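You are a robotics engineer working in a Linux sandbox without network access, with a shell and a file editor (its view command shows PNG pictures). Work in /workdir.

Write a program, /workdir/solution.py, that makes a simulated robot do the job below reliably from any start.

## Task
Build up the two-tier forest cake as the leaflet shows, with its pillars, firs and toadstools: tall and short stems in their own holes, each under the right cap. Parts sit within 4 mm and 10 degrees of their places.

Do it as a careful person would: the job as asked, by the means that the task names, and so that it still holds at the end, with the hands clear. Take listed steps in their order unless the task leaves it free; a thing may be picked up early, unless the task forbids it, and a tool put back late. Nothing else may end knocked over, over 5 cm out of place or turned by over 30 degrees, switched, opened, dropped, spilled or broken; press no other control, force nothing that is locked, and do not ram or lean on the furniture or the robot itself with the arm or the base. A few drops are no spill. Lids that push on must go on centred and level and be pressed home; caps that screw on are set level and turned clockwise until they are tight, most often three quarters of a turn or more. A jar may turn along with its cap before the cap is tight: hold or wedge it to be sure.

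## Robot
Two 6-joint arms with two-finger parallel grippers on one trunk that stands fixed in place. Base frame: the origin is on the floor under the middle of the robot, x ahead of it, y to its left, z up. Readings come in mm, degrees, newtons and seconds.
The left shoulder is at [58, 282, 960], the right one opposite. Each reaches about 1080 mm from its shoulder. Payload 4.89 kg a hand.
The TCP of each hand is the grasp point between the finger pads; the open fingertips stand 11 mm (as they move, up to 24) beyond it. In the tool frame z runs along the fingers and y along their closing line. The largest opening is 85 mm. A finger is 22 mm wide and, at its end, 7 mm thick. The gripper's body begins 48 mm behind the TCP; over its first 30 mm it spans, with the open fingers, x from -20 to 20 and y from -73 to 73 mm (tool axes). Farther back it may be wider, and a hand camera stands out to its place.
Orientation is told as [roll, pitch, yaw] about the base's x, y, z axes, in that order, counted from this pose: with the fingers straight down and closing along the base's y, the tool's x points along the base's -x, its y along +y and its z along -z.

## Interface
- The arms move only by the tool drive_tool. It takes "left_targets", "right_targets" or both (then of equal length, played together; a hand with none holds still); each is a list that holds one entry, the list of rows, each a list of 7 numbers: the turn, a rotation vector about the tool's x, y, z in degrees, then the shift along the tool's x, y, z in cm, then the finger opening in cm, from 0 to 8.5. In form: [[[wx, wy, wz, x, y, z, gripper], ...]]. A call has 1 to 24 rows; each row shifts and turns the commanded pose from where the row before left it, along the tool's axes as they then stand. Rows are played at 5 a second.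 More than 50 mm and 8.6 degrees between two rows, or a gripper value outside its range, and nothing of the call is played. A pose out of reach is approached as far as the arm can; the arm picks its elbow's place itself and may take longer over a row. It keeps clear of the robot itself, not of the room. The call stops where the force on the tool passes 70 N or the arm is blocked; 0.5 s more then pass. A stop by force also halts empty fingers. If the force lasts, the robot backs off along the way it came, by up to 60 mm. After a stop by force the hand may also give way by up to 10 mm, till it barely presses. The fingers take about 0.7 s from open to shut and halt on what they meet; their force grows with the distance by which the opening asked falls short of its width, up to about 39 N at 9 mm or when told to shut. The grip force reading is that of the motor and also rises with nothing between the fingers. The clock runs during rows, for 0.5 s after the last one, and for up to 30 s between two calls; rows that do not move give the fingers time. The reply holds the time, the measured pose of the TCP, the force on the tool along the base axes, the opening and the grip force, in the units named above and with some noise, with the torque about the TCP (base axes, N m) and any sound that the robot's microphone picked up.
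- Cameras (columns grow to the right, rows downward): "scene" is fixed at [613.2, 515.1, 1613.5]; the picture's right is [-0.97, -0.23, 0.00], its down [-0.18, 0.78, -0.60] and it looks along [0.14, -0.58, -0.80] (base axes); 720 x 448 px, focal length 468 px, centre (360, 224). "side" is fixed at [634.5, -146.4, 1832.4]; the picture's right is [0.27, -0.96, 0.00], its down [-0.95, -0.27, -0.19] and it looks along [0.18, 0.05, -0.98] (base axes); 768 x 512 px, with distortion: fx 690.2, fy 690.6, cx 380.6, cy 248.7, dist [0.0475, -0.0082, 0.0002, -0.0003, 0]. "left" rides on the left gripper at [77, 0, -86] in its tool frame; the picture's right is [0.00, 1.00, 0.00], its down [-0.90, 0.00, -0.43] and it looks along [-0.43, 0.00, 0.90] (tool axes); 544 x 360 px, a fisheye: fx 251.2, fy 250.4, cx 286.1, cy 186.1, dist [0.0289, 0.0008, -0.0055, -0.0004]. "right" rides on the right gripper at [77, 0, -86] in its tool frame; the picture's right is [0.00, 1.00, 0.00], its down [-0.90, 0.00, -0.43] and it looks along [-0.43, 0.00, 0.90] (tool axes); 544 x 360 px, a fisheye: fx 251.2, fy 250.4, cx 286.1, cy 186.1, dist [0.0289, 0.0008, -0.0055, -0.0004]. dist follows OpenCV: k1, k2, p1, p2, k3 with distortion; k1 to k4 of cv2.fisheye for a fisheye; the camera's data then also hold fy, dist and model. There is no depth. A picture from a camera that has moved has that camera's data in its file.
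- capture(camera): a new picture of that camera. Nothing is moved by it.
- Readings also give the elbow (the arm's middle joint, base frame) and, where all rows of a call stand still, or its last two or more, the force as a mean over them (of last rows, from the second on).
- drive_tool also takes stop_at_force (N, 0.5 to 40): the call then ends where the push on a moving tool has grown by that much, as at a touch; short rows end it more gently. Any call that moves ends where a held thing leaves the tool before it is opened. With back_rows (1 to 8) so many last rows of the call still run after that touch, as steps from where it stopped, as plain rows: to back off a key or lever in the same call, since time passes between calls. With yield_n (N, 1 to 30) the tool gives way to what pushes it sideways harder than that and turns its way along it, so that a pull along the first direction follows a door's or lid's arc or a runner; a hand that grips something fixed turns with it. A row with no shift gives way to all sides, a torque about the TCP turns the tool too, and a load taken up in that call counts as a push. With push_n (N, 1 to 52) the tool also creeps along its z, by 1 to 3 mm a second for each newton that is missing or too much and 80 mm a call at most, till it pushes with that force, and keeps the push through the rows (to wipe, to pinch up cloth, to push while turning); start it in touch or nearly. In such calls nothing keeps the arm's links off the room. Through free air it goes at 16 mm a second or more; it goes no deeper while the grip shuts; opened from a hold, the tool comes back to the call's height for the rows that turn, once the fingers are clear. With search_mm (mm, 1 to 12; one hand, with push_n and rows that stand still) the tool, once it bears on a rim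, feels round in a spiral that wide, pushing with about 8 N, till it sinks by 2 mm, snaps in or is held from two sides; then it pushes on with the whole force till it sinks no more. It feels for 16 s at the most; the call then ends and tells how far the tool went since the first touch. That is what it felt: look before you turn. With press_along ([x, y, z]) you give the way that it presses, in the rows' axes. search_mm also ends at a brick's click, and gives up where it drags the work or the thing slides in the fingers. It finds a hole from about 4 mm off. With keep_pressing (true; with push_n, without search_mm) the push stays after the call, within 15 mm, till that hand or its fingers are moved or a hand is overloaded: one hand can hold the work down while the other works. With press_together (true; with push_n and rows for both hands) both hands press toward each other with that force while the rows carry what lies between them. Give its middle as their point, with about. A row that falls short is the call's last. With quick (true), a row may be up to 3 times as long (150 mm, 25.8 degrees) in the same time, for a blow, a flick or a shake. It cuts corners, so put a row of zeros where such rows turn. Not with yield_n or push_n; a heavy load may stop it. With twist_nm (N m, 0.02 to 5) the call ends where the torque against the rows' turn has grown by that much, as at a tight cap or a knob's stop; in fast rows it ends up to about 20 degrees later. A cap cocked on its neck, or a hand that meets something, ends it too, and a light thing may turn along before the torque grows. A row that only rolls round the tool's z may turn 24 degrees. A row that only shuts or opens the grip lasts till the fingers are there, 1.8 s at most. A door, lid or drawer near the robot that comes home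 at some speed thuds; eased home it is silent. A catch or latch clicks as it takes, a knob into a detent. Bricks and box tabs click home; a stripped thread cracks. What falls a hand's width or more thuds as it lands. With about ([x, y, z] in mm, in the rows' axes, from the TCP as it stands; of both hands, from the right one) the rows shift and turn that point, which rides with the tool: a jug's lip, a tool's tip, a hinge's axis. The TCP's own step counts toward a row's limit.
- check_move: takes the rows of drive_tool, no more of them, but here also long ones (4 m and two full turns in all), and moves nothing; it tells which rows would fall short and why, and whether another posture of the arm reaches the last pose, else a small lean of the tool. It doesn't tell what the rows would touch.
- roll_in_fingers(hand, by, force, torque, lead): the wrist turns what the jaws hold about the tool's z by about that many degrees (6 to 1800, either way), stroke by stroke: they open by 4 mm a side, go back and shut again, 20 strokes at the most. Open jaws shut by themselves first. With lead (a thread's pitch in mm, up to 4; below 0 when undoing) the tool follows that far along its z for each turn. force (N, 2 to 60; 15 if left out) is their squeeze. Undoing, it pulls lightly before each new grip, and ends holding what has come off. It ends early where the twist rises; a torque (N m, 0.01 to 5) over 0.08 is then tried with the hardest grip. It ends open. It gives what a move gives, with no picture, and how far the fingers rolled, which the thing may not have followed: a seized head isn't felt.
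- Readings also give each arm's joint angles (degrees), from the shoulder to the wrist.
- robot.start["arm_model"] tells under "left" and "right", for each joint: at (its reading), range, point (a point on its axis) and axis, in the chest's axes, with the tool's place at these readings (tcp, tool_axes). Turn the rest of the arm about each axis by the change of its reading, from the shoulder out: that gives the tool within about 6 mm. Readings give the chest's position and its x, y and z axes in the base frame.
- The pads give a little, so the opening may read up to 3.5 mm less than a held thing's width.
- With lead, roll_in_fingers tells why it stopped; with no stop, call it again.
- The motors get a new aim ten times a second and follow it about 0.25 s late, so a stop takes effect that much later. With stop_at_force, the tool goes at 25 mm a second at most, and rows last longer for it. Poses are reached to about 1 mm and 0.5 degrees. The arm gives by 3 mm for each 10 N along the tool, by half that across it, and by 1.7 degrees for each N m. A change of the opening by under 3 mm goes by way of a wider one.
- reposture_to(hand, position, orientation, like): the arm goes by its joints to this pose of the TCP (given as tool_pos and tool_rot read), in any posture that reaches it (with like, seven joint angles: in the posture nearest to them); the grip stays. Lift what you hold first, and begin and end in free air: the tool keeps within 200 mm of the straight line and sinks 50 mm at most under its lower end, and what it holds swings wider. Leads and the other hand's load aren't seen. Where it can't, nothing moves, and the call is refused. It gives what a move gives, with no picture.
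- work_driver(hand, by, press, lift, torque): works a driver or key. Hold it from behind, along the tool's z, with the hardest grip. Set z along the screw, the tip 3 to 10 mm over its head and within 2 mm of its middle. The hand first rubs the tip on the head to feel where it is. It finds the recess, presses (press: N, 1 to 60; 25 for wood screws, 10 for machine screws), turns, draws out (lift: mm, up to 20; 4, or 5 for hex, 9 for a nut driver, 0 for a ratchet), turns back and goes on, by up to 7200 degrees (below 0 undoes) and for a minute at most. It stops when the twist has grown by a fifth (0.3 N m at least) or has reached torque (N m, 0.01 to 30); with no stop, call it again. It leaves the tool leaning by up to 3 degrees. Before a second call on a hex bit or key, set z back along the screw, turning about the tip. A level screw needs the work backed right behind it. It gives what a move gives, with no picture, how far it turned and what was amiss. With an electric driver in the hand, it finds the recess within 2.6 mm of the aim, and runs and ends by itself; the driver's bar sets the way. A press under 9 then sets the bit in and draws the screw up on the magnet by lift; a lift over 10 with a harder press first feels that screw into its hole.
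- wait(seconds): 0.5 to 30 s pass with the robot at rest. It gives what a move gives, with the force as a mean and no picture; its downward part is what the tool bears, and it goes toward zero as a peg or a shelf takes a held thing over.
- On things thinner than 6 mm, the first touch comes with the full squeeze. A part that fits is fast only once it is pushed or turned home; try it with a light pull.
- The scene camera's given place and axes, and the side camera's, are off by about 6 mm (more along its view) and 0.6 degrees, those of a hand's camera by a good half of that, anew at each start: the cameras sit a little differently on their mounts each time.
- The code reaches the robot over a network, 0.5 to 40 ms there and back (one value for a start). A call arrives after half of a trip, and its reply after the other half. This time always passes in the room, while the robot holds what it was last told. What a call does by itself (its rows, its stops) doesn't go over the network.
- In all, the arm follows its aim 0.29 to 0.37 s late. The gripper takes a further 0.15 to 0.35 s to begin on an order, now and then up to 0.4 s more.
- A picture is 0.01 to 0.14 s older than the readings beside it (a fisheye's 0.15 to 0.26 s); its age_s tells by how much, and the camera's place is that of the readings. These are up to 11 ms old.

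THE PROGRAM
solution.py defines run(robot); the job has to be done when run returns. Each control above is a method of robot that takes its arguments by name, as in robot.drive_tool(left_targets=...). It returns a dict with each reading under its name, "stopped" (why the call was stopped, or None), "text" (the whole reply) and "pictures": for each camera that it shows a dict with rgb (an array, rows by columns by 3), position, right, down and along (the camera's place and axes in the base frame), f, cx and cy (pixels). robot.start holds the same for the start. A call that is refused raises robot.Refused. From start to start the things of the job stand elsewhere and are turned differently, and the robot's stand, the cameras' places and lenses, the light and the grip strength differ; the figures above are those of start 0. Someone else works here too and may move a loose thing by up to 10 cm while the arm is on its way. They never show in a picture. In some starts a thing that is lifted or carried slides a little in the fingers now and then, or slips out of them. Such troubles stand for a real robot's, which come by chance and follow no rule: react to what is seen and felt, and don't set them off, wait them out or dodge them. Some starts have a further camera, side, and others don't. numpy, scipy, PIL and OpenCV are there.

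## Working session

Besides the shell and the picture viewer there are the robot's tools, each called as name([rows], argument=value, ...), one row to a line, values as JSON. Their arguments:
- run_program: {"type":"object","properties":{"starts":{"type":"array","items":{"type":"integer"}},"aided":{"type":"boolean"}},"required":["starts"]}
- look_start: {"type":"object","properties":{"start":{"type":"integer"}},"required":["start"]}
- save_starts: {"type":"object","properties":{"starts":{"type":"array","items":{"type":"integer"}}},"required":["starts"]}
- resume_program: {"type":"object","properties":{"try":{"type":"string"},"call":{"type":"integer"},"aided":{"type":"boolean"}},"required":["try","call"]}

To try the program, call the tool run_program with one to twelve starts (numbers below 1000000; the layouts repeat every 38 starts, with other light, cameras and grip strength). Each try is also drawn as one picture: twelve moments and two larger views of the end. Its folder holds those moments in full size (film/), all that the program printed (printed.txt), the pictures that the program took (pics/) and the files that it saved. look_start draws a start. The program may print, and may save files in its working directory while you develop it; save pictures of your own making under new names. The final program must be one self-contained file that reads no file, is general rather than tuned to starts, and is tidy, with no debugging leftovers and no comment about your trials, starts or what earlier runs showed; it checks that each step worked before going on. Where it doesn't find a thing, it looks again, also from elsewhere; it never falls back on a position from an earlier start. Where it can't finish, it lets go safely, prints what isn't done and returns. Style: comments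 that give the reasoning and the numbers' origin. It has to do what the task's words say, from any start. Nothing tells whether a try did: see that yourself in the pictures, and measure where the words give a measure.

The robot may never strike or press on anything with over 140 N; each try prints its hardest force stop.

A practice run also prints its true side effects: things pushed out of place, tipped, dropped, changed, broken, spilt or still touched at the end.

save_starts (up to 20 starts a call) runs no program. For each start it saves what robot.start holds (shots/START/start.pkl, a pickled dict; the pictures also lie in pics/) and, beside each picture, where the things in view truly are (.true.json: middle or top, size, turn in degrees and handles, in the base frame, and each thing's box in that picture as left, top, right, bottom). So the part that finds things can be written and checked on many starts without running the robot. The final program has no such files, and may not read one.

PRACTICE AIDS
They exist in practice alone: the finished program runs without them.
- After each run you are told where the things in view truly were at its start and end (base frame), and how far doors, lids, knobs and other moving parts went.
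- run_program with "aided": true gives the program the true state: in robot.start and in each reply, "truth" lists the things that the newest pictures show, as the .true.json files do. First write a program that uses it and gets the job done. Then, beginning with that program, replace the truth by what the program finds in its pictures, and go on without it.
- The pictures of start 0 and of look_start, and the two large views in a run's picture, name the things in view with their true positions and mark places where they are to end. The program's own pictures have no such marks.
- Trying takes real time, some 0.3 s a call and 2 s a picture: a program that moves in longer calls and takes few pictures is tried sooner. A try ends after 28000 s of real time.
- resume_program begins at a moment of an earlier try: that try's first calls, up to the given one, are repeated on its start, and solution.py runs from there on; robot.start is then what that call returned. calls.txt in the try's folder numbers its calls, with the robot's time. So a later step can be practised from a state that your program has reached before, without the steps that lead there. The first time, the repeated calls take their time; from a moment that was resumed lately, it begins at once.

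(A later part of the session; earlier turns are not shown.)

```bash
cd /workdir && cat src/p5_find.py src/p6_plan.py
```

```text
# ---------------------------------------------------------------------------------------------
# Finding things
# ---------------------------------------------------------------------------------------------
OFFSETS = np.arange(-14.0, 14.1, 0.5)       # pixels across an expected edge at which it is looked for
SCATTER = np.random.default_rng(0).normal(size=(400, 6))


def freedoms(shifts=(), turns=()):
    """The ways a thing may be off, as rows of a shift and a turn, each of the size to be expected."""
    return np.array([[*shift, 0, 0, 0] for shift in shifts] + [[0, 0, 0, *spin] for spin in turns], float)


def leeway(level, height, lean, spin=0.0):
    return freedoms(np.diag([level, level, height]), np.diag([lean, lean, spin]))


class Match:
    """A thing's edges laid over pictures.  For each point of them that is in sight: how much there is
    an edge at each offset across it, and how far it shifts as the thing moves."""

    def __init__(self, thing, views, bench, without=()):
        self.thing = thing
        profiles, slopes, weights, rims = [np.zeros((0, len(OFFSETS)))], [np.zeros((0, 6))], [[]], [[]]
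        self.sight = 0.0        # how many whole sights of the thing the views add up to
        for view in views:
            points, directions = thing.edges(view.eye)
            count = len(points)
            keep = view.shows(view.project(points)) & ~view.behind_hands(points)
            points, directions = points[keep], directions[keep]
            keep = ~bench.hidden(view.eye, points, without)
            points, directions = points[keep], directions[keep]
            if len(points) < 8:
                continue
            pixels = view.project(points)
            jacobian = view.project(points[:, None] + np.eye(3)) - pixels[:, None]
            along = np.einsum("nk,nkj->nj", directions, jacobian)
            normal = unit(along[:, ::-1] * [1, -1])
            doubled = np.stack([normal[:, 0] ** 2 - normal[:, 1] ** 2, 2 * normal[:, 0] * normal[:, 1]], -1)
            field = view.sample(view.edge_field, pixels[:, None] + OFFSETS[:, None] * normal[:, None])
            profiles.append(dot(field, doubled[:, None]))
            slope = dot(jacobian, normal[:, None])
            slopes.append(np.hstack([slope, np.radians(np.cross(points - thing.middle, slope))]))
            weights.append(np.minimum(norm(along), 1.5))        # by the edge's length in the picture
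            rims.append(abs(directions @ thing.axis) < 0.01)
            self.sight += len(points) / count
        self.profiles, self.slopes, self.weights = np.vstack(profiles), np.vstack(slopes), np.concatenate(weights)
        self.rims = np.concatenate(rims)
        self.score = self.rate(self.profiles[:, abs(OFFSETS) < 0.6].max(axis=1))

    def rate(self, found):
        """A score from 0 to 1.  Rims and flanks both have to fit, as any long edge would do for a flank."""
        overall = self.weights @ found / (self.weights.sum() + 10)
        rims, flanks = ((weights @ found + 10 * overall) / (weights.sum() + 10)
                        for weights in (self.weights * self.rims, self.weights * (1 - self.rims)))
        return np.sqrt(np.maximum(rims, 0) * np.maximum(flanks, 0))

    def shifted(self, step):
        rotation = turn(step[3:])
        return self.thing.moved(rotation, self.thing.middle - rotation @ self.thing.middle + step[:3])

    def scatter(self, ways, blur):
        """The best of many trial steps, and its score."""
        trials = SCATTER[:, :len(ways)] * np.linspace(0, 1.1, len(SCATTER))[:, None] ** 0.5
        index = np.rint((self.slopes @ (trials @ ways).T - OFFSETS[0]) * 2).astype(int).clip(0, len(OFFSETS) - 1)
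        profiles = gaussian_filter1d(self.profiles.clip(-0.2), 2 * blur, axis=1)    # shading must not outvote a thin edge
        scores = self.rate(np.take_along_axis(profiles, index, axis=1))
        best = np.argmax(scores - 0.003 * dot(trials, trials))
        return trials[best] @ ways, scores[best]

    def polish(self, ways, so_far):
        """The step that draws each point to the edge beside it, by least squares.  Edges are seen to
        about a pixel, and neighbouring points err together, so that each counts for a tenth."""
        slopes, x = self.slopes @ ways.T, np.zeros(len(ways))
        so_far = so_far @ np.linalg.pinv(ways)
        for width in (1.6, 1.6, 1.2, 1.2, 0.9, 0.9, 0.9, 0.9):
            pull = self.profiles.clip(0) ** 2 * np.exp(-0.5 * ((OFFSETS - (slopes @ x)[:, None]) / width) ** 2)
            mass = pull.sum(axis=1) + 1e-9
            weighted = slopes.T * (0.3 * self.weights * mass / (mass + 1))
            x = np.linalg.solve(weighted @ slopes + np.eye(len(ways)), weighted @ (pull @ OFFSETS / mass) - so_far)
        return x @ ways


def fit(thing, views, bench, ways):
    """Moves a thing, in the given ways, to where the pictures show its edges, and scores it."""
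    without, total = [thing], np.zeros(6)
    for stage in range(4):
        match = Match(thing, views, bench, without)
        step = match.scatter(ways / (1 + 2 * stage), 1.5 - 0.7 * stage)[0] if stage < 2 else match.polish(ways, total)
        thing, total = match.shifted(step), total + step
    match = Match(thing, views, bench, without)
    thing.score, thing.sight = match.score, match.sight
    return thing


def facing(views, point, count):
    """The nearest views that have a point in their picture."""
    views = [view for view in views if view.shows(view.project(point))]
    return sorted(views, key=lambda view: norm(view.eye - point))[:count]


def colour_map(views, name, points):
    """How well points have a colour in all views; near views count for more."""
    total = weights = 1e-3
    for view in views:
        pixels = view.project(points)
        weight = view.shows(pixels) / (1 + (norm(points - view.eye) / 300) ** 4)
        total, weights = total + weight * view.sample(view.likeness(name), pixels), weights + weight
    return (total / (weights + 0.15)).astype(np.float32)


def level_grid(middle, half, size, z):
    x, y = [middle[k] + np.arange(-half[k], half[k] + 1e-6, size) for k in (0, 1)]
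    return np.stack(np.broadcast_arrays(x[:, None], y, z), -1)


def best_match(image, template):
    match = cv2.filter2D(image, -1, template.astype(np.float32), borderType=cv2.BORDER_CONSTANT)
    return match.max(), np.unravel_index(match.argmax(), match.shape)


def table_tint(view):
    """The table's colour in a picture, roughly: most of what the hands see at first is table."""
    image, seen = view.flat(view.log, np.array([850.0, 0.0, TABLE]), (200, 500), 5.0)
    return np.median(image[seen], axis=0)


def board_tint(views, bench):
    """The same from the cake's board, which is the same green on any table."""
    points, colours = on_table(bench.cake, polar(140.0, 0, BOARD_TOP) @ turn(np.outer(np.arange(0, 360, 3), UP))), []
    for view in views:
        pixels = view.project(points)
        colours += list(view.sample(view.log, pixels)[view.shows(pixels) & ~bench.hidden(view.eye, points)])
    return np.median(colours, axis=0) - [-0.3, -0.05, -0.37]


def relocate(pose, holes, views, bench):
    """The pose of the cake or the rack by those of its holes that the views show, and how many they are."""
    sightings = []
    for view in views:
        rims = [on_table(pose, mouth + radius * heading(np.arange(0, 360, 90)) + UP) for mouth, radius in holes]
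        clear = [hole for hole, rim in zip(holes, rims) if norm(rim[0] - view.eye) < 330
                 and not np.any(view.behind_hands(rim) | bench.hidden(view.eye, rim))]
        sightings.append((view, *sight_holes(view, pose, clear, 5.0)))

    def misfit(x):
        """In pixels, of which a hole is off by half a one; the old pose is good to 1.5 mm and 0.7 degrees."""
        errors = [(view.project(on_table(x, mouths)) - view.project(seen)).ravel() for view, mouths, seen in sightings]
        return np.concatenate(errors + [0.5 * (x - pose) / [1.5, 1.5, 0.7]])

    return least_squares(misfit, pose, loss="soft_l1", f_scale=0.5).x, sum(len(seen) for _, _, seen in sightings)


def find_cake(views):
    """The middle of the cake, roughly, by its green board; or None."""
    grid = level_grid((850, 0), (400, 700), 4.0, BOARD_TOP)
    ring = disc(BOARD_RADIUS, 4.0, 172) - disc(CAKE_RADIUS + 4, 4.0, 172)
    score, at = best_match(colour_map(views, "board", grid), (2 * ring - disc(170, 4.0, 172)) / ring.sum())
    return grid[at][:2] if score > 0.15 else None


def find_tray(kind, views, bench):
    """The rack or the slate, by its colour and then by its rim; or None."""
    half, top = TRAYS[kind]
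    grid, patch = level_grid(bench.cake, (320, 640), 4.0, top), level_grid((0, 0), (168, 168), 4.0, 0.0)
    image, found = colour_map(views, kind, grid), []
    for yaw in range(0, 180, 6):
        outside = np.max(abs(patch @ turn(UP * yaw))[..., :2] - half, axis=-1)
        score, at = best_match(image, (2.0 * (outside < 0) - (outside < 18)) / np.sum(outside < 0))
        found.append((score, *grid[at][:2], yaw))
    score, *pose = max(found)
    tray = Tray(kind, pose)
    tray = fit(tray, facing(views, tray.middle, 6), bench, leeway(5, 0, 0, 3))
    return tray if score > 0.15 and tray.score > 0.25 else None


def find_table(views, bench):
    """Where the table ends, if it does within 160 mm of the things on it.  The robot faces it squarely,
    and its edge is a line at table height across which the colour steps (by 0.3 or more) in all views."""
    taken = GRID[bench.floor(GRID) > TABLE]
    box, table = np.array([taken.min(axis=0), taken.max(axis=0)]), np.outer([-1, 1], [np.inf, np.inf])
    for end, k in np.ndindex(2, 2):
        lines = box[end, k] + (2 * end - 1) * np.arange(-12.0, 160, 3)
        points = np.full((len(lines), 120, 3), TABLE)
        points[..., k], points[..., 1 - k] = lines[:, None], np.linspace(*box[:, 1 - k], 120)
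        pixels = [view.project(points) for view in views]
        colours, seen = (np.concatenate([look(view, at) for view, at in zip(views, pixels)], axis=1)
                         for look in (lambda view, at: view.sample(view.log, at), View.shows))
        steps = [norm(np.median((after - before)[both], axis=0)) if both.any() else 0.0
                 for before, after, both in zip(colours, colours[2:], seen[:-2] & seen[2:])]
        if max(steps) > 0.15:
            table[end, k] = lines[np.argmax(steps) + 1]
    return table


def usual_leeway(part):
    """How far off a part that rests somewhere may be from a first guess."""
    if part.kind in CAPS:
        return leeway(4, 2, 8)
    if part.lean < 20:
        return leeway(3, 0.4, 1.5)
    level, down = across(part.axis)
    return freedoms([3 * level, part.length / 8 * part.axis, 1.5 * down], [(4 if part.lean > 65 else 10) * level, 10 * UP])


def colour_fit(part, views, bench):
    """How well the part has its colour where the views show it, 0 to 1."""
    name = part.kind if part.kind in COLOURS else "cream" if part.lean < 45 else "white"
    heights = np.linspace(0.7, 0.85, 5) if part.kind == "tier" else np.linspace(0.35, 0.75, 5)
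    found = [0.0]
    for view in views:
        points = part.at(heights * part.length)
        points = points + unit(view.eye - points) * part.radius(heights * part.length)[:, None]
        pixels = view.project(points)
        seen = view.shows(pixels) & ~view.behind_hands(points) & ~bench.hidden(view.eye, points, [part])
        found += list(view.sample(view.likeness(name), pixels)[seen])
    return np.mean(found)


def peaks(image, shapes, count):
    """The cells at which an image best shows one of the shapes on an empty ground, and which shape."""
    matches = []
    for shape in shapes:
        ground = cv2.dilate(shape, disc(3, 1, 3).round().astype(np.uint8)) - shape
        matches.append(cv2.filter2D(image, -1, shape / shape.sum() - 0.8 * ground / ground.sum()))
    match = np.max(matches, axis=0)
    found = np.argwhere((match == cv2.dilate(match, np.ones((9, 9), np.uint8))) & (match > 0.06))
    found = sorted(map(tuple, found), key=lambda at: -match[at])[:count]
    return [(at, int(np.argmax([match[at] for match in matches]))) for at in found]


def lying(kind, place, way, bench):
    """The pose in which a part lies with its middle over a place, pointing one way: its weight is as
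    low as it can get."""
    shape = Part(kind, np.zeros(3))
    along = np.linspace(-0.5, 0.5, 81) * shape.length
    radii = shape.radius(along + shape.length / 2)
    pitch = np.radians(np.arange(-40.0, 41.0))[:, None]
    floor = bench.floor(place + (along * np.cos(pitch))[..., None] * way)
    z = np.max(floor + radii * np.cos(pitch) - along * np.sin(pitch), axis=1)
    k = np.argmin(z + np.average(along, weights=radii ** 2) * np.sin(pitch[:, 0]))
    axis = np.cos(pitch[k]) * way + np.sin(pitch[k]) * UP
    return Part(kind, [*place[:2], z[k]] - shape.length / 2 * axis, axis)


def sitting(kind, place, bench):
    """The same for a cap that sits on its underside, which may be across an edge."""
    radius, height = OUTLINE[kind][0, 1], OUTLINE[kind][-1, 0]
    way, slant = combinations(np.arange(0, 360, 15), np.arange(0, 37, 3))
    rotations = turn(heading(way) * slant[:, None])
    spoke, share = combinations(np.arange(0, 360, 15), (0.2, 0.4, 0.6, 0.8, 0.97))
    points = (heading(spoke) * radius * share[:, None] - 0.4 * height * UP) @ np.swapaxes(rotations, 1, 2)     # from its weight
    z = np.max(bench.floor(points + place) - points[..., 2], axis=1)
    axis = rotations[z.argmin()] @ UP
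    return Part(kind, [*place[:2], z.min()] - 0.4 * height * axis, axis)


def distinct(poses):
    return [pose for n, pose in enumerate(poses) if all(angle_between(pose.axis, other.axis) > 5 for other in poses[:n])]


def at_rest(guess, part, bench):
    """The nearest poses in which a part, fitted from a guess, can stay by itself."""
    floor = bench.floor(part.middle[None])[0]
    if guess.lean < 20 and not -7 < guess.foot[2] - floor < 12:     # in a hole or on a pin
        return [guess]
    if part.kind in CAPS and part.lean < 90:    # at an edge, a few millimetres decide whether it tips over
        return distinct([sitting(part.kind, part.middle + shift, bench) for shift in [0, *4 * heading(np.arange(0, 360, 90))]])
    if part.kind in CAPS:
        return [Part(part.kind, [*part.middle[:2], floor + part.length], -UP)]
    if part.lean < 20:
        return [Part(part.kind, [*part.middle[:2], floor])]
    return [lying(part.kind, part.middle, unit(part.axis * [1, 1, 0]), bench)]


def hole_guesses(kind, bench):
    """Poses that a part would have in the rack, or built in.  Where it went missing, it may also lean
    with just the tip of its peg caught in a hole."""
    holes = [(on_table(bench.cake, seat.mouth), seat.depth) for seat in SEATS if seat.kind == kind and bench.tried[seat]]
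    if kind in RACK_KINDS and "rack" in bench.trays:
        holes += [(mouth, rack_depth(kind)) for mouth in on_table(bench.trays["rack"].pose, RACK_MOUTHS)]
    for mouth, depth in holes:
        yield Part(kind, mouth - depth * UP)
        if kind in RACK_KINDS and bench.last_seen is not None and norm((mouth - bench.last_seen)[:2]) < 40:
            for way, lean in itertools.product(heading(np.arange(0, 360, 30)), (25, 50)):
                axis = turn(lean * way) @ UP
                yield Part(kind, mouth - 4 * axis, axis)


def colour_guesses(kind, count, views, bench, middle, half):
    """Poses for a part wherever its colour shows at the height at which it would if it stood or lay there."""
    size, colour = 2.5, kind if kind in COLOURS else "spot"
    floor, patch = level_grid(middle, half, size, 0.0), level_grid((0, 0), (70, 70), size, 0.0)
    floor[..., 2] = bench.floor(floor)
    length, radius = OUTLINE[kind][-1, 0], OUTLINE[kind][:, 1].max()
    height, spread = (10.0, radius) if kind in CAPS else (38.0, 10.0) if kind == "fir" else (length - 5, 7.0)
    for at, _ in peaks(colour_map(views, colour, floor + UP * height), [disc(spread, size, 30)], count):
        yield sitting(kind, floor[at], bench) if kind in CAPS else Part(kind, floor[at])
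        if kind in CAPS:
            yield Part(kind, floor[at] + length * UP, -UP)
    if kind in SLATE_KINDS:
        return
    extent = 22.0 if kind == "fir" else length / 2      # only a fir's crown is green
    ways = heading(np.arange(0, 180.0, 15))
    shapes = [((abs(patch @ way) < extent) & (abs(patch @ np.cross(UP, way)) < 0.75 * radius)).astype(np.float32) for way in ways]
    for (at, k), sign in itertools.product(peaks(colour_map(views, colour, floor + UP * 11), shapes, count), (1, -1)):
        # Near a step in the floor, a little more to the front or back makes for quite another slope.
        yield from distinct([lying(kind, floor[at] + shift * ways[k], sign * ways[k], bench) for shift in (0, -9, 9)])


def confirm(guess, views, bench, known=False):
    """A guess, fitted to the pictures, or None if they do not bear it out.  True parts score from 0.3
    upward, and mere chance up to 0.2.  Less colour is asked of a part that is known to have been there."""
    views = facing(views, guess.middle, 6)
    if not known and colour_fit(guess, views, bench) < 0.15:
        return None
    match = Match(guess, views[:4], bench)
    step, score = match.scatter(usual_leeway(guess), 1.5)
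    if score < 0.06 and not known:
        return None
    part = fit(match.shifted(step), views, bench, usual_leeway(guess))
    # Edges leave a part's height and lean in doubt, so a pose of rest wins unless it fits clearly worse.
    resting = max((fit(pose, views, bench, 0.3 * usual_leeway(pose)) for pose in at_rest(guess, part, bench)), key=lambda pose: pose.score)
    part = resting if resting.score > 0.85 * part.score else part
    core = part.at(np.linspace(0.1 if part.lean > 65 else 0.7, 0.9, 9) * part.length)
    possible = np.all(core[:, 2] >= bench.floor(core)) and bench.within_table(part.middle, 0.0)
    return part if possible and part.score > 0.24 and colour_fit(part, views, bench) > (0.08 if known else 0.25) else None


def find_parts(kinds, views, bench, middle, half):
    """Looks for the missing parts of some kinds, in holes and then in a stretch of the table.  The best
    fits are taken first, as a part also half fits guesses of other kinds at its place."""
    for in_holes in (True, False):
        guesses = [guess for kind, count in bench.missing().items() if kind in kinds for guess in (
            hole_guesses(kind, bench) if in_holes else colour_guesses(kind, count + 6, views, bench, middle, half))]
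        found = [confirm(guess, views, bench) for guess in guesses if not any(map(guess.overlaps, bench.parts()))]
        for part in sorted(filter(None, found), key=lambda part: -part.score):
            if bench.missing()[part.kind] and not any(map(part.overlaps, bench.parts())):
                bench.add(part)
# ---------------------------------------------------------------------------------------------
# Planning grips
# ---------------------------------------------------------------------------------------------
# The heights over its foot at which each kind may be gripped, the better first; a fir's are its rims.
GRIP_HEIGHTS = {"pillar": (98.0,), "tall": (36.0, 28.0), "short": (26.0, 24.0), "fir": (28.0, 43.5, 58.4), "tier": (80.0,),
                **dict.fromkeys(CAPS, (6.5, 8.5))}
# Where on the pad that point may lie: across the pad, and back from its end.  Near a corner it holds
# less well, but only there can a slanting finger take what lies close to the table.
PAD_SPOTS = [(0.0, 11.0), (0.0, 7.0), (0.0, 4.5)] + [(side * x, back) for x, back in ((4, 7), (6, 5), (7.5, 3.5)) for side in (1, -1)]
PLAY = 9.0          # the fingers open by so much more than a part is wide
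FLOOR_GAP = 0.7     # left under the fingertips
DROP = 5.5          # where the fingertips meet the floor, a peg may be left to fall so far into its hole
ROOM_COSTS = np.array([np.inf, 14.0, 6.0, 2.0, 0.0])
AZIMUTHS = np.arange(0.0, 360.0, 15.0)

Grip = collections.namedtuple("Grip", "cost held width opening height style skew", defaults=(0.0, None, 0.0))
Plan = collections.namedtuple("Plan", "cost arm grip azimuth", defaults=(np.inf, None, None, None))


@functools.lru_cache(maxsize=None)
def grips(kind):
    """The ways to hold a kind of part, the best first.  Its axis lies between the pads, and may slant
    to either side of the fingers' direction; a slant costs, as the part is then pressed in sideways."""
    shape, found = Part(kind, np.zeros(3)), []
    for tilt, (rank, height), (x, back) in itertools.product(range(-90, 91, 10), enumerate(GRIP_HEIGHTS[kind]), PAD_SPOTS):
        axis, width = turn([0.0, tilt, 0.0]) @ -UP, 2 * shape.radius(height)
        held = Part(kind, np.array([x, 0.0, fingertip(width) - back]) - height * axis, axis)
        heights = np.arange(0.0, shape.length)
        between = heights[(abs(held.at(heights)[:, 0]) < PAD_HALF) & (held.at(heights)[:, 2] < fingertip(width))]
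        widest = shape.radius(between).max()
        if 2 * widest < width + 1.8:      # else the pads would meet a wider place first
            # A stem that still widens where it leaves the pads is squeezed out, the more the flatter it crosses their end.
            wedge = max(shape.radius(between[0] - 1) - widest, 0) / max(-axis[2], 0.3) if kind in ("tall", "short") else 0
            cost = 40 / min(back, PAD_HALF - abs(x)) + 2 * rank + min(abs(tilt) / 20, 3.3) ** 2 + 500 * wedge ** 2
            found.append(Grip(cost, held, width, width + PLAY, height, (kind, tilt, height)))
    return sorted(found, key=lambda grip: grip.cost)


def skew_grips(kind):
    """Grips for a lying part that the hand cannot meet squarely: opened wider, the fingers turn it as they shut."""
    found = [grip._replace(cost=grip.cost + 0.3 * abs(skew) + reach / 10, skew=skew, style=(kind, skew),
                           opening=(grip.width + 2 * reach * heading(abs(skew))[1]) / heading(skew)[0] + PLAY)
             for grip in grips(kind) for skew in (-45, -30, -15, 15, 30, 45) for reach in (12, 22)
             if abs(grip.style[1]) >= 40 and grip.height == GRIP_HEIGHTS[kind][0]]
    return sorted((grip for grip in found if grip.opening < FULL_OPENING), key=lambda grip: grip.cost)


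def as_gripped(part, grip):
    """The part as it lies once the fingers have shut."""
    pivot, rotation = part.at(grip.height), turn(grip.skew * UP)
    return part.moved(rotation, pivot - rotation @ pivot)


def poses_for(held, part, azimuths):
    """Tool poses that bring a held part onto a part's pose, turned about its axis by the azimuths."""
    first = unit(np.cross([0.0, 1.0, 0.0], held.axis))
    closing = heading(azimuths)[..., :2] @ np.array(across(part.axis))
    axis = np.broadcast_to(part.axis, closing.shape)
    R = np.stack([np.cross(closing, axis), closing, axis], -1) @ np.array([first, np.cross(held.axis, first), held.axis])
    return part.foot - R @ held.foot, R


def rate_poses(arm, grip, part, azimuths, bench, relief, give=2.0):
    """Tool poses for taking or leaving a part at each azimuth, coming from above, and what they cost;
    inf where it cannot be done.  The hand stays higher by up to give mm where the floor is in its way,
    and for what lies flat it goes down as far as the floor allows."""
    p, R = poses_for(grip.held, part, azimuths)
    tips = np.stack(combinations((-PAD_HALF, PAD_HALF), np.array([-0.5, 0.5]) * (grip.width + 7), fingertip(grip.width)), -1)
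    tips = tips @ np.swapaxes(R, -1, -2) + p[:, None]
    rise = np.max(bench.floor(tips) + FLOOR_GAP - tips[..., 2], axis=1).clip(-2.5 if 45 < part.lean < 135 else 0.0)
    p = p + np.outer(rise, UP)
    costs, slack = np.full(len(p), np.inf), arm.joints(p, R)[1]
    k = np.flatnonzero((slack > SLACK) & (rise < give))
    if len(k):
        fingers, rest, balls = arm.body(p[k], R[k], grip.opening)
        load = grip.held.rings(12.0, 6).reshape(-1, 3) @ np.swapaxes(R[k], -1, -2) + p[k, None]
        lift = np.maximum(relief.lift(np.concatenate([fingers, rest, load], axis=1), balls), 35.0)
        slack = np.minimum(slack[k], arm.joints(p[k] + lift[:, None] * UP, R[k])[1])
        costs[k] = (ROOM_COSTS[relief.room(fingers, rest, balls)] + np.where(slack > SLACK, 30 / np.maximum(slack, SLACK), np.inf)
                    + 10 * (rise[k].clip(0) / give) ** 2 + 10 * abs(R[k, 2, 1])    # fingers that close level press nothing sideways
                    + 0.03 * np.maximum(-arm.sign * (p[k] - 200 * R[k, :, 2])[:, 1], 0))    # leaves the other arm its side
    return costs, p, R


def plan_grips(arms, part, goals, bench, limit=np.inf, skew=False):
    """For each goal, the best plan to take a part there: the arm, the grip, and its azimuth at the part.
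    It has no arm if there is none that costs less than the limit."""
    relief, plans = bench.relief([] if skew else [part]), [Plan(limit)] * len(goals)
    for grip, arm in itertools.product((skew_grips if skew else grips)(part.kind), arms):
        if all(plan.cost < grip.cost for plan in plans):
            break
        gripped = as_gripped(part, grip)
        surface = gripped.rings(8.0, 6)
        if skew and np.any(bench.floor(surface) > surface[..., 2] + 2):     # it has no room to turn
            continue
        taking = grip.cost + 5 * arm.setbacks[grip.style] + rate_poses(arm, grip, gripped, AZIMUTHS, bench, relief)[0]
        for k, goal in enumerate(goals):
            if taking.min() < plans[k].cost:
                leaving = rate_poses(arm, grip, goal, AZIMUTHS, bench, relief, DROP)[0]
                # The tier's pegs are hidden till it is lifted, so some turn in every quarter has to be open.
                total = taking.min() + (leaving.reshape(4, -1).min(axis=0).max() if part.kind == "tier" else leaving.min())
                if total < plans[k].cost:
                    plans[k] = Plan(total, arm, grip, AZIMUTHS[taking.argmin()])
    return plans
```

```bash
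cd /workdir && head -300 src/p7_job.py
```

```text
# ---------------------------------------------------------------------------------------------
# Looking over the table
# ---------------------------------------------------------------------------------------------
# Where the survey looks on each side of the cake: ahead and aside of its middle, and from which
# azimuth and elevation.  Every spot of the table is then seen from at least three directions.
SURVEY = ((-130, 230, 180, 65), (60, 230, 60, 70), (-130, 400, 135, 60), (60, 400, 90, 60), (-30, 300, -100, 55))


class Surveyor(Rig):
    """Keeps the bench up to date with what the hand cameras show."""

    def spot(self, ahead, aside, z):
        return np.array([[self.bench.cake[0] + ahead, self.bench.cake[1] + aside, z]])

    def look_at(self, points, azimuth, elevation, distance=260.0):
        """A picture of a place: from an empty hand, and from the one on that side of the cake, if it can."""
        side = 1 if points[0, 1] + 100 * heading(azimuth)[1] > self.bench.cake[1] else -1
        arms = sorted(self.arms, key=lambda arm: (bool(arm.held), arm.sign != side))
        return self.observe(arms, points, looking_from(azimuth, elevation), distance)

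    def overview(self):
        """Finds the cake in a picture from each hand; if need be, the hands move on outward."""
        for ahead, aside in ((700.0, 190.0), (620.0, 420.0), (780.0, 300.0)):
            views = []
            for arm in self.arms:
                self.travel(arm, np.array([ahead, arm.sign * aside - 90.0, 1060.0]), tool_axes(0, 0, 0))
                views.append(self.shoot(arm))
                views[-1].retint(table_tint(views[-1]))
            middle = find_cake(views)
            if middle is not None:
                return middle
        raise Trouble("the cake is nowhere in sight")

    def survey(self):
        """Finds the cake, calibrates the hand cameras on its holes, and finds the trays and the parts."""
        bench = self.bench
        bench.cake = np.append(self.overview(), 0.0)
        close, wide = [], []
        for arm in self.arms:
            for azimuth, elevation in ((180, 89), (180, 50), (90, 50), (20, 62)):
                cost = looking_from(arm.sign * azimuth, elevation)
                close.append((arm, self.observe([arm], self.spot(0, 0, CAKE_TOP + 1), cost, 215.0)))
            for ahead, aside, azimuth, elevation in SURVEY:
                cost = looking_from(arm.sign * azimuth, elevation)
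                wide.append((arm, self.observe([arm], self.spot(ahead, arm.sign * aside, TABLE + 30), cost, 260.0)))
        pose, score = match_holes([view for _, view in close[:2] + close[4:6]], CAKE_HOLES, bench.cake, 16, np.arange(0.0, 360, 2))
        if score < 0.35:
            raise Trouble("the cake's holes are not where its board is")
        bench.cake, misfit = calibrate(pose, close)
        if misfit > 0.8:
            raise Trouble("the pictures of the cake's holes do not agree")
        for arm in self.arms:
            own = [view for owner, view in close + wide if owner is arm]
            arm.tint = board_tint(own, bench)
            for view in own:
                view.remount(arm.mount)
                view.retint(arm.tint)
        views = [view for _, view in close + wide]
        self.take_stock(views)
        bench.table = find_table(views, bench)

    def take_stock(self, views, around=None):
        """Brings the bench up to date with pictures: what is no longer there is struck off, and what is
        missing is looked for round a point, or else round its tray and then all over the table."""
        bench = self.bench
        self.locate_cake(views)
        for kind in TRAYS:
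            tray = bench.trays.get(kind)
            if tray:
                tray = fit(tray, facing(views, tray.middle, 6), bench, leeway(2, 0, 0, 1))
            if not tray or tray.sight > 1.5:
                tray = tray if tray and tray.score > 0.3 else find_tray(kind, views, bench)
                bench.trays.update({kind: tray} if tray else {})
        for seat in SEATS[::-1]:    # what bears another part is in its place as long as that is
            if seat in bench.built and not any(seat in above.bases for above in bench.built):
                self.review(bench.built[seat], views)
        for part in list(bench.loose):
            self.review(part, views)
        if around is not None:
            find_parts(STOCK, views, bench, around, (200, 200))
        else:
            for kind, kinds, half in (("rack", RACK_KINDS, (220, 220)), ("slate", SLATE_KINDS, (360, 220))):
                if kind in bench.trays:
                    find_parts(kinds, views, bench, bench.trays[kind].pose, half)
            find_parts(STOCK, views, bench, bench.cake, (280, 520))
        bench.surveyed = sum(bench.missing().values()) <= sum(bool(arm.held) for arm in self.arms)

    def review(self, part, views):
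        """Fits a part anew if the views show enough of its place, and strikes it off if it is not there."""
        views = [view for view in facing(views, part.middle, 6) if norm(view.eye - part.middle) < 340]
        if Match(part, views, self.bench, [part]).sight > 1.2:
            self.bench.remove(part)
            found = confirm(part, views, self.bench, known=True)
            if found:
                self.bench.add(found)
            else:
                self.bench.last_seen = part.middle

    def locate_cake(self, views):
        """Follows the cake, which slides easily, by its open holes.  Returns how many were seen."""
        bench = self.bench
        pose, count = relocate(bench.cake, bench.open_holes(), views, bench)
        bench.move_cake(pose)
        return count

    def check_cake(self):
        """Looks whether the cake is still where it was; seen from above, its outline then scores 0.4 or more."""
        bench, view = self.bench, self.look_at(self.spot(0, 0, CAKE_TOP), 180, 70)
        cake = fit(Part("cake", [*bench.cake[:2], TABLE]), [view], bench, leeway(1.0, 0.3, 0.1))
        if cake.score < 0.35 or norm(cake.foot[:2] - bench.cake[:2]) > 4:
            self.regain_cake(110.0)

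    def regain_cake(self, search):
        """Finds the cake after a shift of up to search mm, by its open holes and the bores of its pillars."""
        bench = self.bench
        bench.surveyed = False
        views = [self.look_at(self.spot(0, 0, CAKE_TOP), azimuth, 75, 260.0) for azimuth in (100, 180, 260)]
        holes = bench.open_holes() + [(seat.foot + OUTLINE["pillar"][-1, 0] * UP, SMALL_HOLE) for seat in PILLARS if seat in bench.built]
        pose, score = match_holes(views, holes, bench.cake, search, bench.cake[2] + np.arange(-40.0, 40.1, 0.5))
        if score < 0.3:
            raise Trouble("the cake's holes are not found again")
        bench.move_cake(pose)
        self.take_stock(views, bench.cake)

    def search(self):
        """Looks for missing parts: round the place where one was last seen, then all over the table,
        and each time from other directions."""
        self.bench.surveyed = False
        for shift in (0, 60, 200):
            if self.bench.last_seen is not None:
                place = np.append(self.bench.last_seen[:2], self.bench.floor(self.bench.last_seen[None])[0] + 15)
                self.take_stock([self.look_at(place[None], shift + azimuth, 60, 230.0) for azimuth in (60, 180, 300)], place)
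            if self.bench.missing():
                self.take_stock([self.look_at(self.spot(ahead, side * aside, TABLE + 30), side * (azimuth + shift), elevation)
                                 for side in (1, -1) for ahead, aside, azimuth, elevation in SURVEY + ((100, 90, 40, 70), (-150, 90, 160, 55))])
            if not self.bench.missing():
                return
        raise Stuck("cannot find " + ", ".join(self.bench.missing()))

    def inspect(self):
        """Looks at the cake from all round; a part that does not sit right counts as loose again."""
        views = [self.look_at(self.spot(*(50 * heading(azimuth))[:2], CAKE_TOP + 10), azimuth, 40, 215.0) for azimuth in (70, 150, 210, 290)]
        self.take_stock(views, self.bench.cake)

    def places_of_rest(self, part):
        """Poses in which a part can be left for a while: in holes of the rack that are seen to be open
        and of its size, and on bare table beside the trays."""
        bench, kind, places = self.bench, part.kind, []
        others = np.vstack([other.rings().reshape(-1, 3) for other in bench.parts([part])])
        for tray in bench.trays.values():
            view = self.look_at(tray.middle[None], 180, 80)
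            if tray.kind == "rack" and kind in RACK_KINDS:
                seen = sight_holes(view, tray.pose, [(mouth, hole_radius(kind)) for mouth in RACK_MOUTHS], 4.0)[1]
                places += [Part(kind, mouth - rack_depth(kind) * UP) for mouth in seen]
            beside = [(x, y, TABLE) * np.append(np.add(tray.half, 55), 1) for x in (-1, 0, 1) for y in (-1, 0, 1) if x or y]
            for spot in on_table(tray.pose, beside):
                if kind in RACK_KINDS:
                    poses = [lying(kind, spot, way, bench) for way in heading(np.arange(0.0, 360, 90))]
                else:
                    poses = [Part(kind, spot)]
                for pose in poses:
                    under = (pose.rings()[:, :, None] + 12 * heading(np.arange(0, 360, 90))).reshape(-1, 3) * [1, 1, 0] + TABLE * UP
                    if (np.all(bench.floor(under) == TABLE) and bench.within_table(under, 25.0)
                            and cKDTree(others[:, :2]).query(under[:, :2])[0].min() > 15
                            and np.percentile(colour_map([view], "cream", under), 5) > 0.15):
                        places.append(pose)
        return places


# ---------------------------------------------------------------------------------------------
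# Handling one part
# ---------------------------------------------------------------------------------------------
TOUCH = 4.0         # N; well over the force readings' noise, and too little to shift the cake
PUSH = 9.0          # N, to get a part past the chamfer of its hole
HOVER = 14.0        # a part waits so far over its hole while it is measured; it may have slid a little
# A peg's tip is 2.6 mm thinner than its hole on each side.  A miss is mostly across the closing line.
OFFSETS_TO_TRY = ((0, 0), (2.5, 0), (-2.5, 0), (0, 2.2), (0, -2.2), (4.5, 0), (-4.5, 0), (2.5, 2.5), (-2.5, -2.5), (2.5, -2.5), (-2.5, 2.5))


class Handler(Surveyor):
    """Takes parts and puts them down."""

    def recheck(self, part, views):
        """Fits a loose part anew; a lying one also end for end, as its two ends look much alike."""
        guesses = [part] + ([lying(part.kind, part.middle, unit(-part.axis * [1, 1, 0]), self.bench)] if 45 < part.lean < 135 else [])
        self.bench.remove(part)
        self.bench.last_seen = part.middle
        found = list(filter(None, (confirm(guess, views, self.bench, known=True) for guess in guesses)))
        part = max(found, key=lambda part: part.score) if found else None
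        if not part or Match(part, views[-1:], self.bench).score < 0.15:
            raise Trouble(f"a {guesses[0].kind} is no longer where it was")
        self.bench.add(part)
        return part

    def grasp(self, part, plan):
        """Shuts the fingers on a part where it is.  The last look comes just before they go down."""
        bench, arm, grip = self.bench, plan.arm, plan.grip
        p, R = poses_for(grip.held, as_gripped(part, grip), np.array(plan.azimuth))
        later = unit(p + R @ CAMERA + 60 * UP - part.middle)

        def cost(outward):
            """The part's flank, from a direction well apart from that of the last look."""
            return abs(angle_between(outward, later) - 55) + 40 * dot(outward, part.axis) ** 2 + 30 * np.maximum(0.6 - outward[:, 2], 0)

        views = [self.observe([arm, self.other(arm)], part.at(np.array([0.6, 0.8, 1.0]) * part.length), cost, 180.0, [part])]
        arm.set_grip(grip.opening)
        relief = bench.relief()
        self.travel(arm, p + UP * relief.lift(*arm.cloud(p, R)), R, relief, descend=False)
        views.append(self.shoot(arm))
        seen = self.recheck(part, views)
        part, relief = as_gripped(seen, grip), bench.relief([] if grip.skew else [seen])

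        # The azimuth that keeps the hand turned as it is, or one close by.
        offsets = np.arange(-15.0, 16.0, 5.0)
        costs, p, R = rate_poses(arm, grip, part, bearing(np.array(across(part.axis)) @ R[:, 1]) + offsets, bench, relief, 3.0)
        k = np.argmin(costs + abs(offsets) / 10)
        p, R = p[k], R[k]
        if np.isinf(costs[k]) or angle_between(R[:, 2], arm.R[:, 2]) > 25:
            raise Trouble(f"the {part.kind} lies otherwise than it seemed, and needs another grip")
        bench.remove(seen)
        above = np.append(p[:2], arm.p[2])
        arm.settle(above, R, 0.8, 2)
        if arm.move(p, R, stop_at_force=TOUCH) and arm.p[2] > p[2] + 2.5:
            arm.move(above, R)
            raise Trouble(f"the fingers met something on their way to the {part.kind}")
        arm.settle(p, R)
        arm.set_grip(0.0)
        width = arm.opening
        if not grip.width - 4.5 < width < 2 * part.outline[:, 1].clip(0, grip.width / 2 + 3).max() + 2:
            arm.set_grip(max(grip.opening, width + PLAY))
            arm.move(above, R)
            raise Trouble(f"the fingers shut to {width:.1f} mm on a {part.kind}")
        arm.origin, arm.taken = part, (arm.p, arm.R)
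        arm.hold(part)
        # The pads centre the part, and line a long one up between them.
        held, height = arm.held, (grip.held.at(grip.height) - arm.held.foot) @ arm.held.axis
        axis = held.axis if part.kind in CAPS else unit(held.axis * [1, 0, 1])
        arm.held = Part(part.kind, held.at(height) * [1, 0, 1] - height * axis, axis)

    def pick(self, part, plan):
        """Takes a part, and draws it out of any hole that it stands in."""
        arm = plan.arm
        self.grasp(part, plan)
        arm.move(arm.p + UP * (self.bench.floor(part.foot[None])[0] - part.foot[2] + 8).clip(8), step=10.0)
        self.check_hold(arm)

    def check_hold(self, arm):
        if arm.held and arm.opening < 4.0:
            kind, self.bench.last_seen, arm.held = arm.held.kind, arm.p, None
            raise Trouble(f"the {kind} has slipped out of the fingers")

    def watch(self, arm, below, elevation, shun=None):
        """Pictures of a held part and of a point below it: from the other hand, which looks along the
        closing line, since the part slides across that, if it can get there; and from the holding hand."""
        def cost(outward):
            level = unit(outward * [1, 1, 0])
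            aside = np.degrees(np.arccos(abs(level @ arm.R[:, 1]).clip(0, 1)))
            repeat = 0 if shun is None else np.maximum(60 - angle_between(outward, shun), 0)
            return abs(90 - angle_between(outward, UP) - elevation) + 0.4 * abs(aside - 20) + repeat

        points = np.vstack([arm.load().at(np.array([-1.0, 4.0, 9.0])), below])
        try:
            views = [self.observe([self.other(arm)], points, cost, 175.0)]
        except Trouble:
            views = []
            self.park(self.other(arm))
        views.append(self.shoot(arm))
        self.check_hold(arm)
        return views

    def gauge(self, arm, views):
        """Measures how the part sits in the fingers.  They centre it along their closing line; across
        that it may have slid, and it may have swung about the line.  The less the pictures show of it,
        the better a changed pose has to fit; a cap's dome looks nearly the same at any swing."""
        x, y, z = arm.R.T
        expected, pivot = arm.load(), arm.p + (fingertip(arm.opening) - 7) * z
        firm = 3.0 if expected.kind in CAPS else 1.0
        spin = [2.0 * expected.axis] if isinstance(expected, Tier) else []
        ways = freedoms([2.5 * x, 2.5 * z, 0.3 * y], [5 * y / firm, np.cross(y, expected.axis), *spin])
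        best = (0.0, None)
        for angle, slide in itertools.product((0, -12, 12, -25, 25, -40, 40), (0, -6, 6, 13, -13)):
            swung = expected.moved(turn(angle * y), pivot - turn(angle * y) @ pivot - slide * expected.axis)
            part = fit(swung, views, self.bench, ways)
            change = 0.0015 * firm * angle_between(part.axis, expected.axis) + 0.004 * norm(part.middle - expected.middle)
            best = max(best, (part.score - change / max(part.sight, 0.3) ** 2, part), key=lambda pair: pair[0])
        if best[0] < 0.17:
            raise Trouble(f"the {expected.kind} cannot be made out in the fingers")
        arm.hold(best[1])
        for view in views:
            view.load = best[1]

    def gauge_pegs(self, arm):
        """Shows the tier's underside to the other hand, in free air in front of the cake."""
        R = turn(UP * wrap(180 - bearing(-arm.R[:, 2]))) @ arm.R if arm.R[2, 2] > -0.99 else arm.R
        self.travel(arm, np.array([self.bench.cake[0] - 190, arm.sign * 40, 1000.0]) - R @ arm.held.foot, R)
        views = self.watch(arm, np.zeros((0, 3)), -30)
        body = fit(arm.load(), views, self.bench, leeway(2, 3, 4))
        trials = [Tier(body.foot, body.axis, heading(angle)) for angle in np.arange(0.0, 90, 4)]
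        arm.hold(max(trials, key=lambda tier: Match(tier, views[:1], self.bench).scatter(leeway(0.5, 0.5, 0.3, 2), 0.8)[1]))
        self.gauge(arm, views)
```

```bash
cd /workdir && tail -n +301 src/p7_job.py
```

```text
    def poses_over(self, arm, goal, relief):
        """The tool poses in which the held part is at its goal, with their costs.  If the part has slid
        up, the fingertips end on the surface and it drops the last of the way."""
        azimuths = np.arange(0.0, 360, 7.5)
        if isinstance(goal, Tier):
            R = poses_for(arm.held, goal, np.array(0.0))[1]
            azimuths = bearing(goal.spoke) - bearing(R @ arm.held.spoke) + np.arange(0.0, 360, 90)
        return rate_poses(arm, Grip(0.0, arm.held, arm.opening, arm.opening + PLAY), goal, azimuths, self.bench, relief, DROP + 2)

    def pose_over(self, arm, goal, relief):
        """The best of them, and of equals the nearest."""
        costs, p, R = self.poses_over(arm, goal, relief)
        if np.isinf(costs.min()):
            raise Trouble(f"there is no room for the hand at the {goal.kind}'s place")
        k = np.argmin(costs + 0.01 * abs(arm.joints(p, R)[0] - arm.joints(arm.p, arm.R)[0]).max(axis=1))
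        return p[k], R[k]

    def hover(self, arm, goal, depth):
        """Brings the held part over its goal."""
        relief = self.bench.relief()
        p, R = self.pose_over(arm, goal, relief)
        self.travel(arm, p + (depth + HOVER) * UP, R, relief)

    @staticmethod
    def aligned(arm, goal):
        """The tool pose nearest to the present one in which the held part is at its goal."""
        R = swing(arm.R @ arm.held.axis, goal.axis) @ arm.R
        if isinstance(goal, Tier):
            R = turn(UP * wrap(bearing(goal.spoke) - bearing(R @ arm.held.spoke), 90)) @ R
        return goal.foot - R @ arm.held.foot, R

    def lower(self, arm, goal, depth, offset):
        """Lowers the held part by touch, offset mm across and along the closing line.  Returns whether it
        has gone in; if not, it is lifted off the rim again."""
        def short_of():
            return (arm.load().foot - goal.foot)[2]

        p, R = self.aligned(arm, goal)
        closing = unit(R[:, 1] * [1, 1, 0])
        p = p + offset[0] * np.cross(closing, UP) + offset[1] * closing
        arm.settle(np.append(p[:2], arm.p[2]), R, 1.5, 1)
        arm.settle(p + (depth + 3) * UP, R, 0.35)
        # At each stop the hand gives way to where the chamfer guides the part, and goes on from there.
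        for force in (TOUCH, PUSH, PUSH):
            before = short_of()
            arm.move(arm.p - (before + 3.5) * UP, step=10.0, stop_at_force=force)
            if short_of() < 2.0 or (force == PUSH and short_of() > before - 1.0):
                break
        self.check_hold(arm)
        if short_of() < np.clip(depth - 4.0, 4.0, 15.0):      # past the chamfers
            return True
        arm.move(arm.p + (depth + 3 - short_of()) * UP, step=15.0)
        return False

    def put(self, arm, aim, depth):
        """Puts the held part depth mm into a hole, or onto a pin.  aim gives the goal, corrected by any
        pictures that it is handed.  After a miss it is measured from elsewhere, and more offsets are tried."""
        goal, shun, misses = aim(), None, 0
        if isinstance(goal, Tier):
            self.gauge_pegs(arm)
        for _ in range(6):
            self.hover(arm, goal, depth)
            views = self.watch(arm, goal.at(np.array([depth + 1.0])), 0 if goal.kind == "tier" else 15 if goal.kind in CAPS else 30, shun)
            self.gauge(arm, views)
            goal = aim(views)
            if angle_between(arm.load().axis, goal.axis) > 7:   # it has swung: straighten it, and look again
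                continue
            if any(self.lower(arm, goal, depth, offset) for offset in OFFSETS_TO_TRY[:1 + 2 * misses]):
                self.let_go(arm, goal)
                return
            arm.move(arm.p + (HOVER - 3) * UP)
            shun, misses = unit(views[0].eye - goal.foot), misses + 1
        raise Trouble(f"the {goal.kind} does not go into its place")

    def release(self, arm):
        """Opens, and rises clear of the part."""
        part, arm.held = arm.load(), None
        self.bench.last_seen = part.middle
        arm.set_grip(arm.opening + PLAY - 1)
        tip = (arm.p + fingertip(arm.opening) * arm.R[:, 2])[2] - PAD_HALF * abs(arm.R[2, 0])
        arm.move(arm.p + UP * max(part.rings()[..., 2].max() + 12 - tip, 20.0), step=15.0)

    def let_go(self, arm, goal):
        """Releases a part, and looks at how it has been left."""
        self.release(arm)
        part = confirm(goal, [self.shoot(hand) for hand in self.arms], self.bench, known=True)
        if not part:
            raise Trouble(f"the {goal.kind} is not seen where it was put")
        self.bench.add(part)

    def set_down(self, arm, p, R):
        """Goes down to a tool pose, or a little beyond it, till the held part bears on something."""
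        self.travel(arm, p + HOVER * UP, R, descend=False)
        arm.move(p - 4 * UP, R, stop_at_force=TOUCH)
        self.check_hold(arm)

    def put_down(self, arm, place):
        """Leaves the held part at a place of rest; a hole is measured anew in the pictures."""
        depth = self.bench.floor(place.foot[None])[0] - place.foot[2]

        def aim(views=()):
            hole = ((place.foot[2] + depth) * UP, hole_radius(place.kind))
            return Part(place.kind, [*relocate(place.foot * [1, 1, 0], [hole], views, self.bench)[0][:2], place.foot[2]])

        if depth > 5:
            self.put(arm, aim, depth)
        else:
            self.set_down(arm, *self.pose_over(arm, place, self.bench.relief()))
            self.let_go(arm, place)

    def empty(self, arm):
        """Gets a part out of the fingers after a trouble.  It goes where the hand has most room, and
        rather stands than lies; if that fails too, it is lowered by touch where it came from."""
        try:
            arm.follow([], rest=2)      # time for fingers that have lost it to shut
            self.check_hold(arm)
            places, relief = [arm.origin] + self.places_of_rest(arm.held), self.bench.relief()
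            self.put_down(arm, min(places, key=lambda place: self.poses_over(arm, place, relief)[0].min() + place.lean / 5))
        except Trouble as trouble:
            print("Trouble:", trouble)
            if arm.held:
                self.set_down(arm, *arm.taken)
                self.release(arm)


# ---------------------------------------------------------------------------------------------
# The job
# ---------------------------------------------------------------------------------------------
AWKWARD = 30.0      # easy plans cost about 10; from this cost on, handling a part twice may be safer
DRAW = 40.0         # how far the cake may be drawn nearer; the task lets things end 50 mm from their place


class Builder(Handler):
    """Builds the kit up in the leaflet's order."""

    def __init__(self, robot):
        super().__init__(robot)
        self.drawn = False      # whether the cake has been drawn nearer
        self.inspected = None   # how many parts were built in at the last inspection

    def goal(self, seat, views=()):
        """Where a seat's part has to go; pictures, if given, first correct what it goes into or onto."""
        bench, bases = self.bench, seat.bases
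        if views and not self.locate_cake(views) and not bases:
            if fit(Part("cake", [*bench.cake[:2], TABLE]), views, bench, leeway(0.5, 0.3, 0.1)).score < 0.1:
                raise Trouble("the cake is not seen in its place")
        for base in bases if views else []:
            bench.built[base] = fit(bench.built[base], views, bench, leeway(1.0, 0.3, 0.7))
            if bench.built[base].score < 0.12 and bench.built[base].sight > 0.5:
                self.bench.last_seen = bench.built.pop(base).middle
                raise Trouble(f"the {base.kind} is not seen in its place")
        tops = np.array([bench.built[base].at(bench.built[base].length) for base in bases])
        if seat is TIER:
            pose = fit_pose(bench.cake, np.array([[*base.mouth[:2], seat.mouth[2]] for base in PILLARS]), tops)[0]
            return Tier(on_table(pose, seat.foot), UP, heading(pose[2]))
        return Part(seat.kind, [*tops[0, :2], seat.foot[2]] if bases else on_table(bench.cake, seat.foot))

    def choose(self, seats):
        """The part for the first of some seats, and its plan.  Like parts are shared out among like
        seats at the least cost in all."""
        alike = [seat for seat in seats if seat.kind == seats[0].kind]
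        parts = [part for part in self.bench.loose if part.kind == seats[0].kind]
        plans = [plan_grips(self.arms, part, [self.goal(seat) for seat in alike], self.bench) for part in parts]
        order = min(itertools.permutations(range(len(parts)), len(alike)),
                    key=lambda order: sum(min(plans[n][k].cost, 500) * (1 + 0.01 * (k == 0)) for k, n in enumerate(order)))
        return parts[order[0]], plans[order[0]][0]

    def draw_nearer(self):
        """Draws the cake toward the robot by a pillar, along a way that is free."""
        bench, self.drawn = self.bench, True
        for way in heading(np.array([180.0, 160.0, 200.0, 140.0, 220.0])):
            middle = np.append(bench.cake[:2], 0) + DRAW * way
            rim = middle + (BOARD_RADIUS + 4) * heading(bearing(way) + np.arange(-90.0, 91, 3))
            if np.any(bench.floor(rim) > TABLE) or any(norm((part.rings() - middle)[..., :2]).min() < BOARD_RADIUS + 6 for part in bench.loose):
                continue
            # The farther a pillar stands from the line of the pull, the more the cake turns.
            for seat in sorted(PILLARS, key=lambda seat: norm(np.cross(way, (bench.built[seat].foot - middle) * [1, 1, 0]))):
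                pillar = bench.built[seat]
                plan = plan_grips(self.arms, pillar, [pillar], bench)[0]
                if plan.arm:
                    self.grasp(pillar, plan)
                    start = plan.arm.p
                    plan.arm.move(start + DRAW * way, step=4.0, stop_at_force=25.0)
                    bench.built[seat] = plan.arm.origin
                    bench.move_cake(bench.cake + (plan.arm.p - start) * [1, 1, 0])
                    self.release(plan.arm)
                    self.regain_cake(12.0)
                    return
        raise Stuck("a place on the cake is out of reach")

    def plan_detour(self, part, goal, direct):
        """The place of rest by way of which a part best gets to its goal, and the plan to take it there;
        or None and the direct plan.  Costs add up as squares: one awkward grip is worse than two fair ones.
        A skew grip leaves the part's pose in doubt, so it only serves to lay it down elsewhere."""
        bench, best, limit = self.bench, (None, direct), min(direct.cost - 2, 120.0)
        places = self.places_of_rest(part)
        for skew in (False, True):
            if skew:
                places = [place for place in places if place.lean > 45 and part.lean > 45 and limit > 2 * AWKWARD]
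            firsts = plan_grips(self.arms, part, places, bench, limit, skew)
            bench.remove(part)
            for place, first in sorted(zip(places, firsts), key=lambda pair: pair[1].cost):
                cost = first.cost + norm(place.foot - part.foot) / 100
                if cost < limit:
                    second = plan_grips(self.arms, place, [goal], bench, np.sqrt(limit ** 2 - cost ** 2))[0]
                    if second.arm:
                        best, limit = (place, first), np.hypot(cost, second.cost) - 1
            bench.add(part)
        return best

    def advance(self, seats):
        """Builds in the next part, or brings that a step nearer."""
        seat, goal = seats[0], self.goal(seats[0])
        part, plan = self.choose(seats)
        if seat in FIRS and not plan.arm and not self.drawn and not plan_grips(self.arms, goal, [goal], self.bench)[0].arm:
            self.draw_nearer()
            return
        place = None
        if plan.cost > AWKWARD:
            place, plan = self.plan_detour(part, goal, plan)
        if not plan.arm:
            raise Stuck("no grip has room for a " + seat.kind)
        plan.arm.setbacks[plan.grip.style] += 1     # unless all goes well
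        self.pick(part, plan)
        if place:
            self.put_down(plan.arm, place)
        else:
            self.bench.tried[seat] += 1
            self.put(plan.arm, functools.partial(self.goal, seat), seat.depth)
        plan.arm.setbacks[plan.grip.style] = 0

    def recover(self):
        """Gets back to a known state: at the start, and after a trouble."""
        if any(arm.tint is None for arm in self.arms):
            self.survey()
        else:
            self.check_cake()
        for arm in self.arms:
            if arm.held:
                self.empty(arm)

    def build(self):
        """Works step by step.  The cake is inspected before the tier covers it, and at the end."""
        bench, troubled, troubles = self.bench, True, 0
        for _ in range(4 * len(SEATS)):
            try:
                if troubled:
                    self.recover()
                troubled = False
                if bench.missing():
                    self.search()
                seats = next(filter(None, ([seat for seat in step if seat not in bench.built] for step in STEPS)), [])
                if seats in ([TIER], []) and self.inspected != len(bench.built):
                    self.inspect()
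                    self.inspected = len(bench.built)
                elif seats:
                    self.inspected = None
                    self.advance(seats)
                else:
                    return
            except Trouble as trouble:
                print("Trouble:", trouble)
                troubled, troubles = True, troubles + 1
                if troubles == 15:
                    break
        raise Stuck("too many tries have come to nothing")

    def withdraw(self):
        """Lets go of anything that is still held, and takes the hands clear."""
        for arm in sorted(self.arms, key=lambda arm: not arm.held):
            try:
                if arm.held:
                    self.empty(arm)
                self.park(arm)
            except Trouble as trouble:
                print("Trouble:", trouble)


def run(robot):
    builder = Builder(robot)
    try:
        builder.build()
    except Stuck as reason:
        print("Stopped:", reason)
    builder.withdraw()
    left = [seat.kind for seat in SEATS if seat not in builder.bench.built]
    print("Not built in: " + ", ".join(left) if left else "The cake is built.")
```

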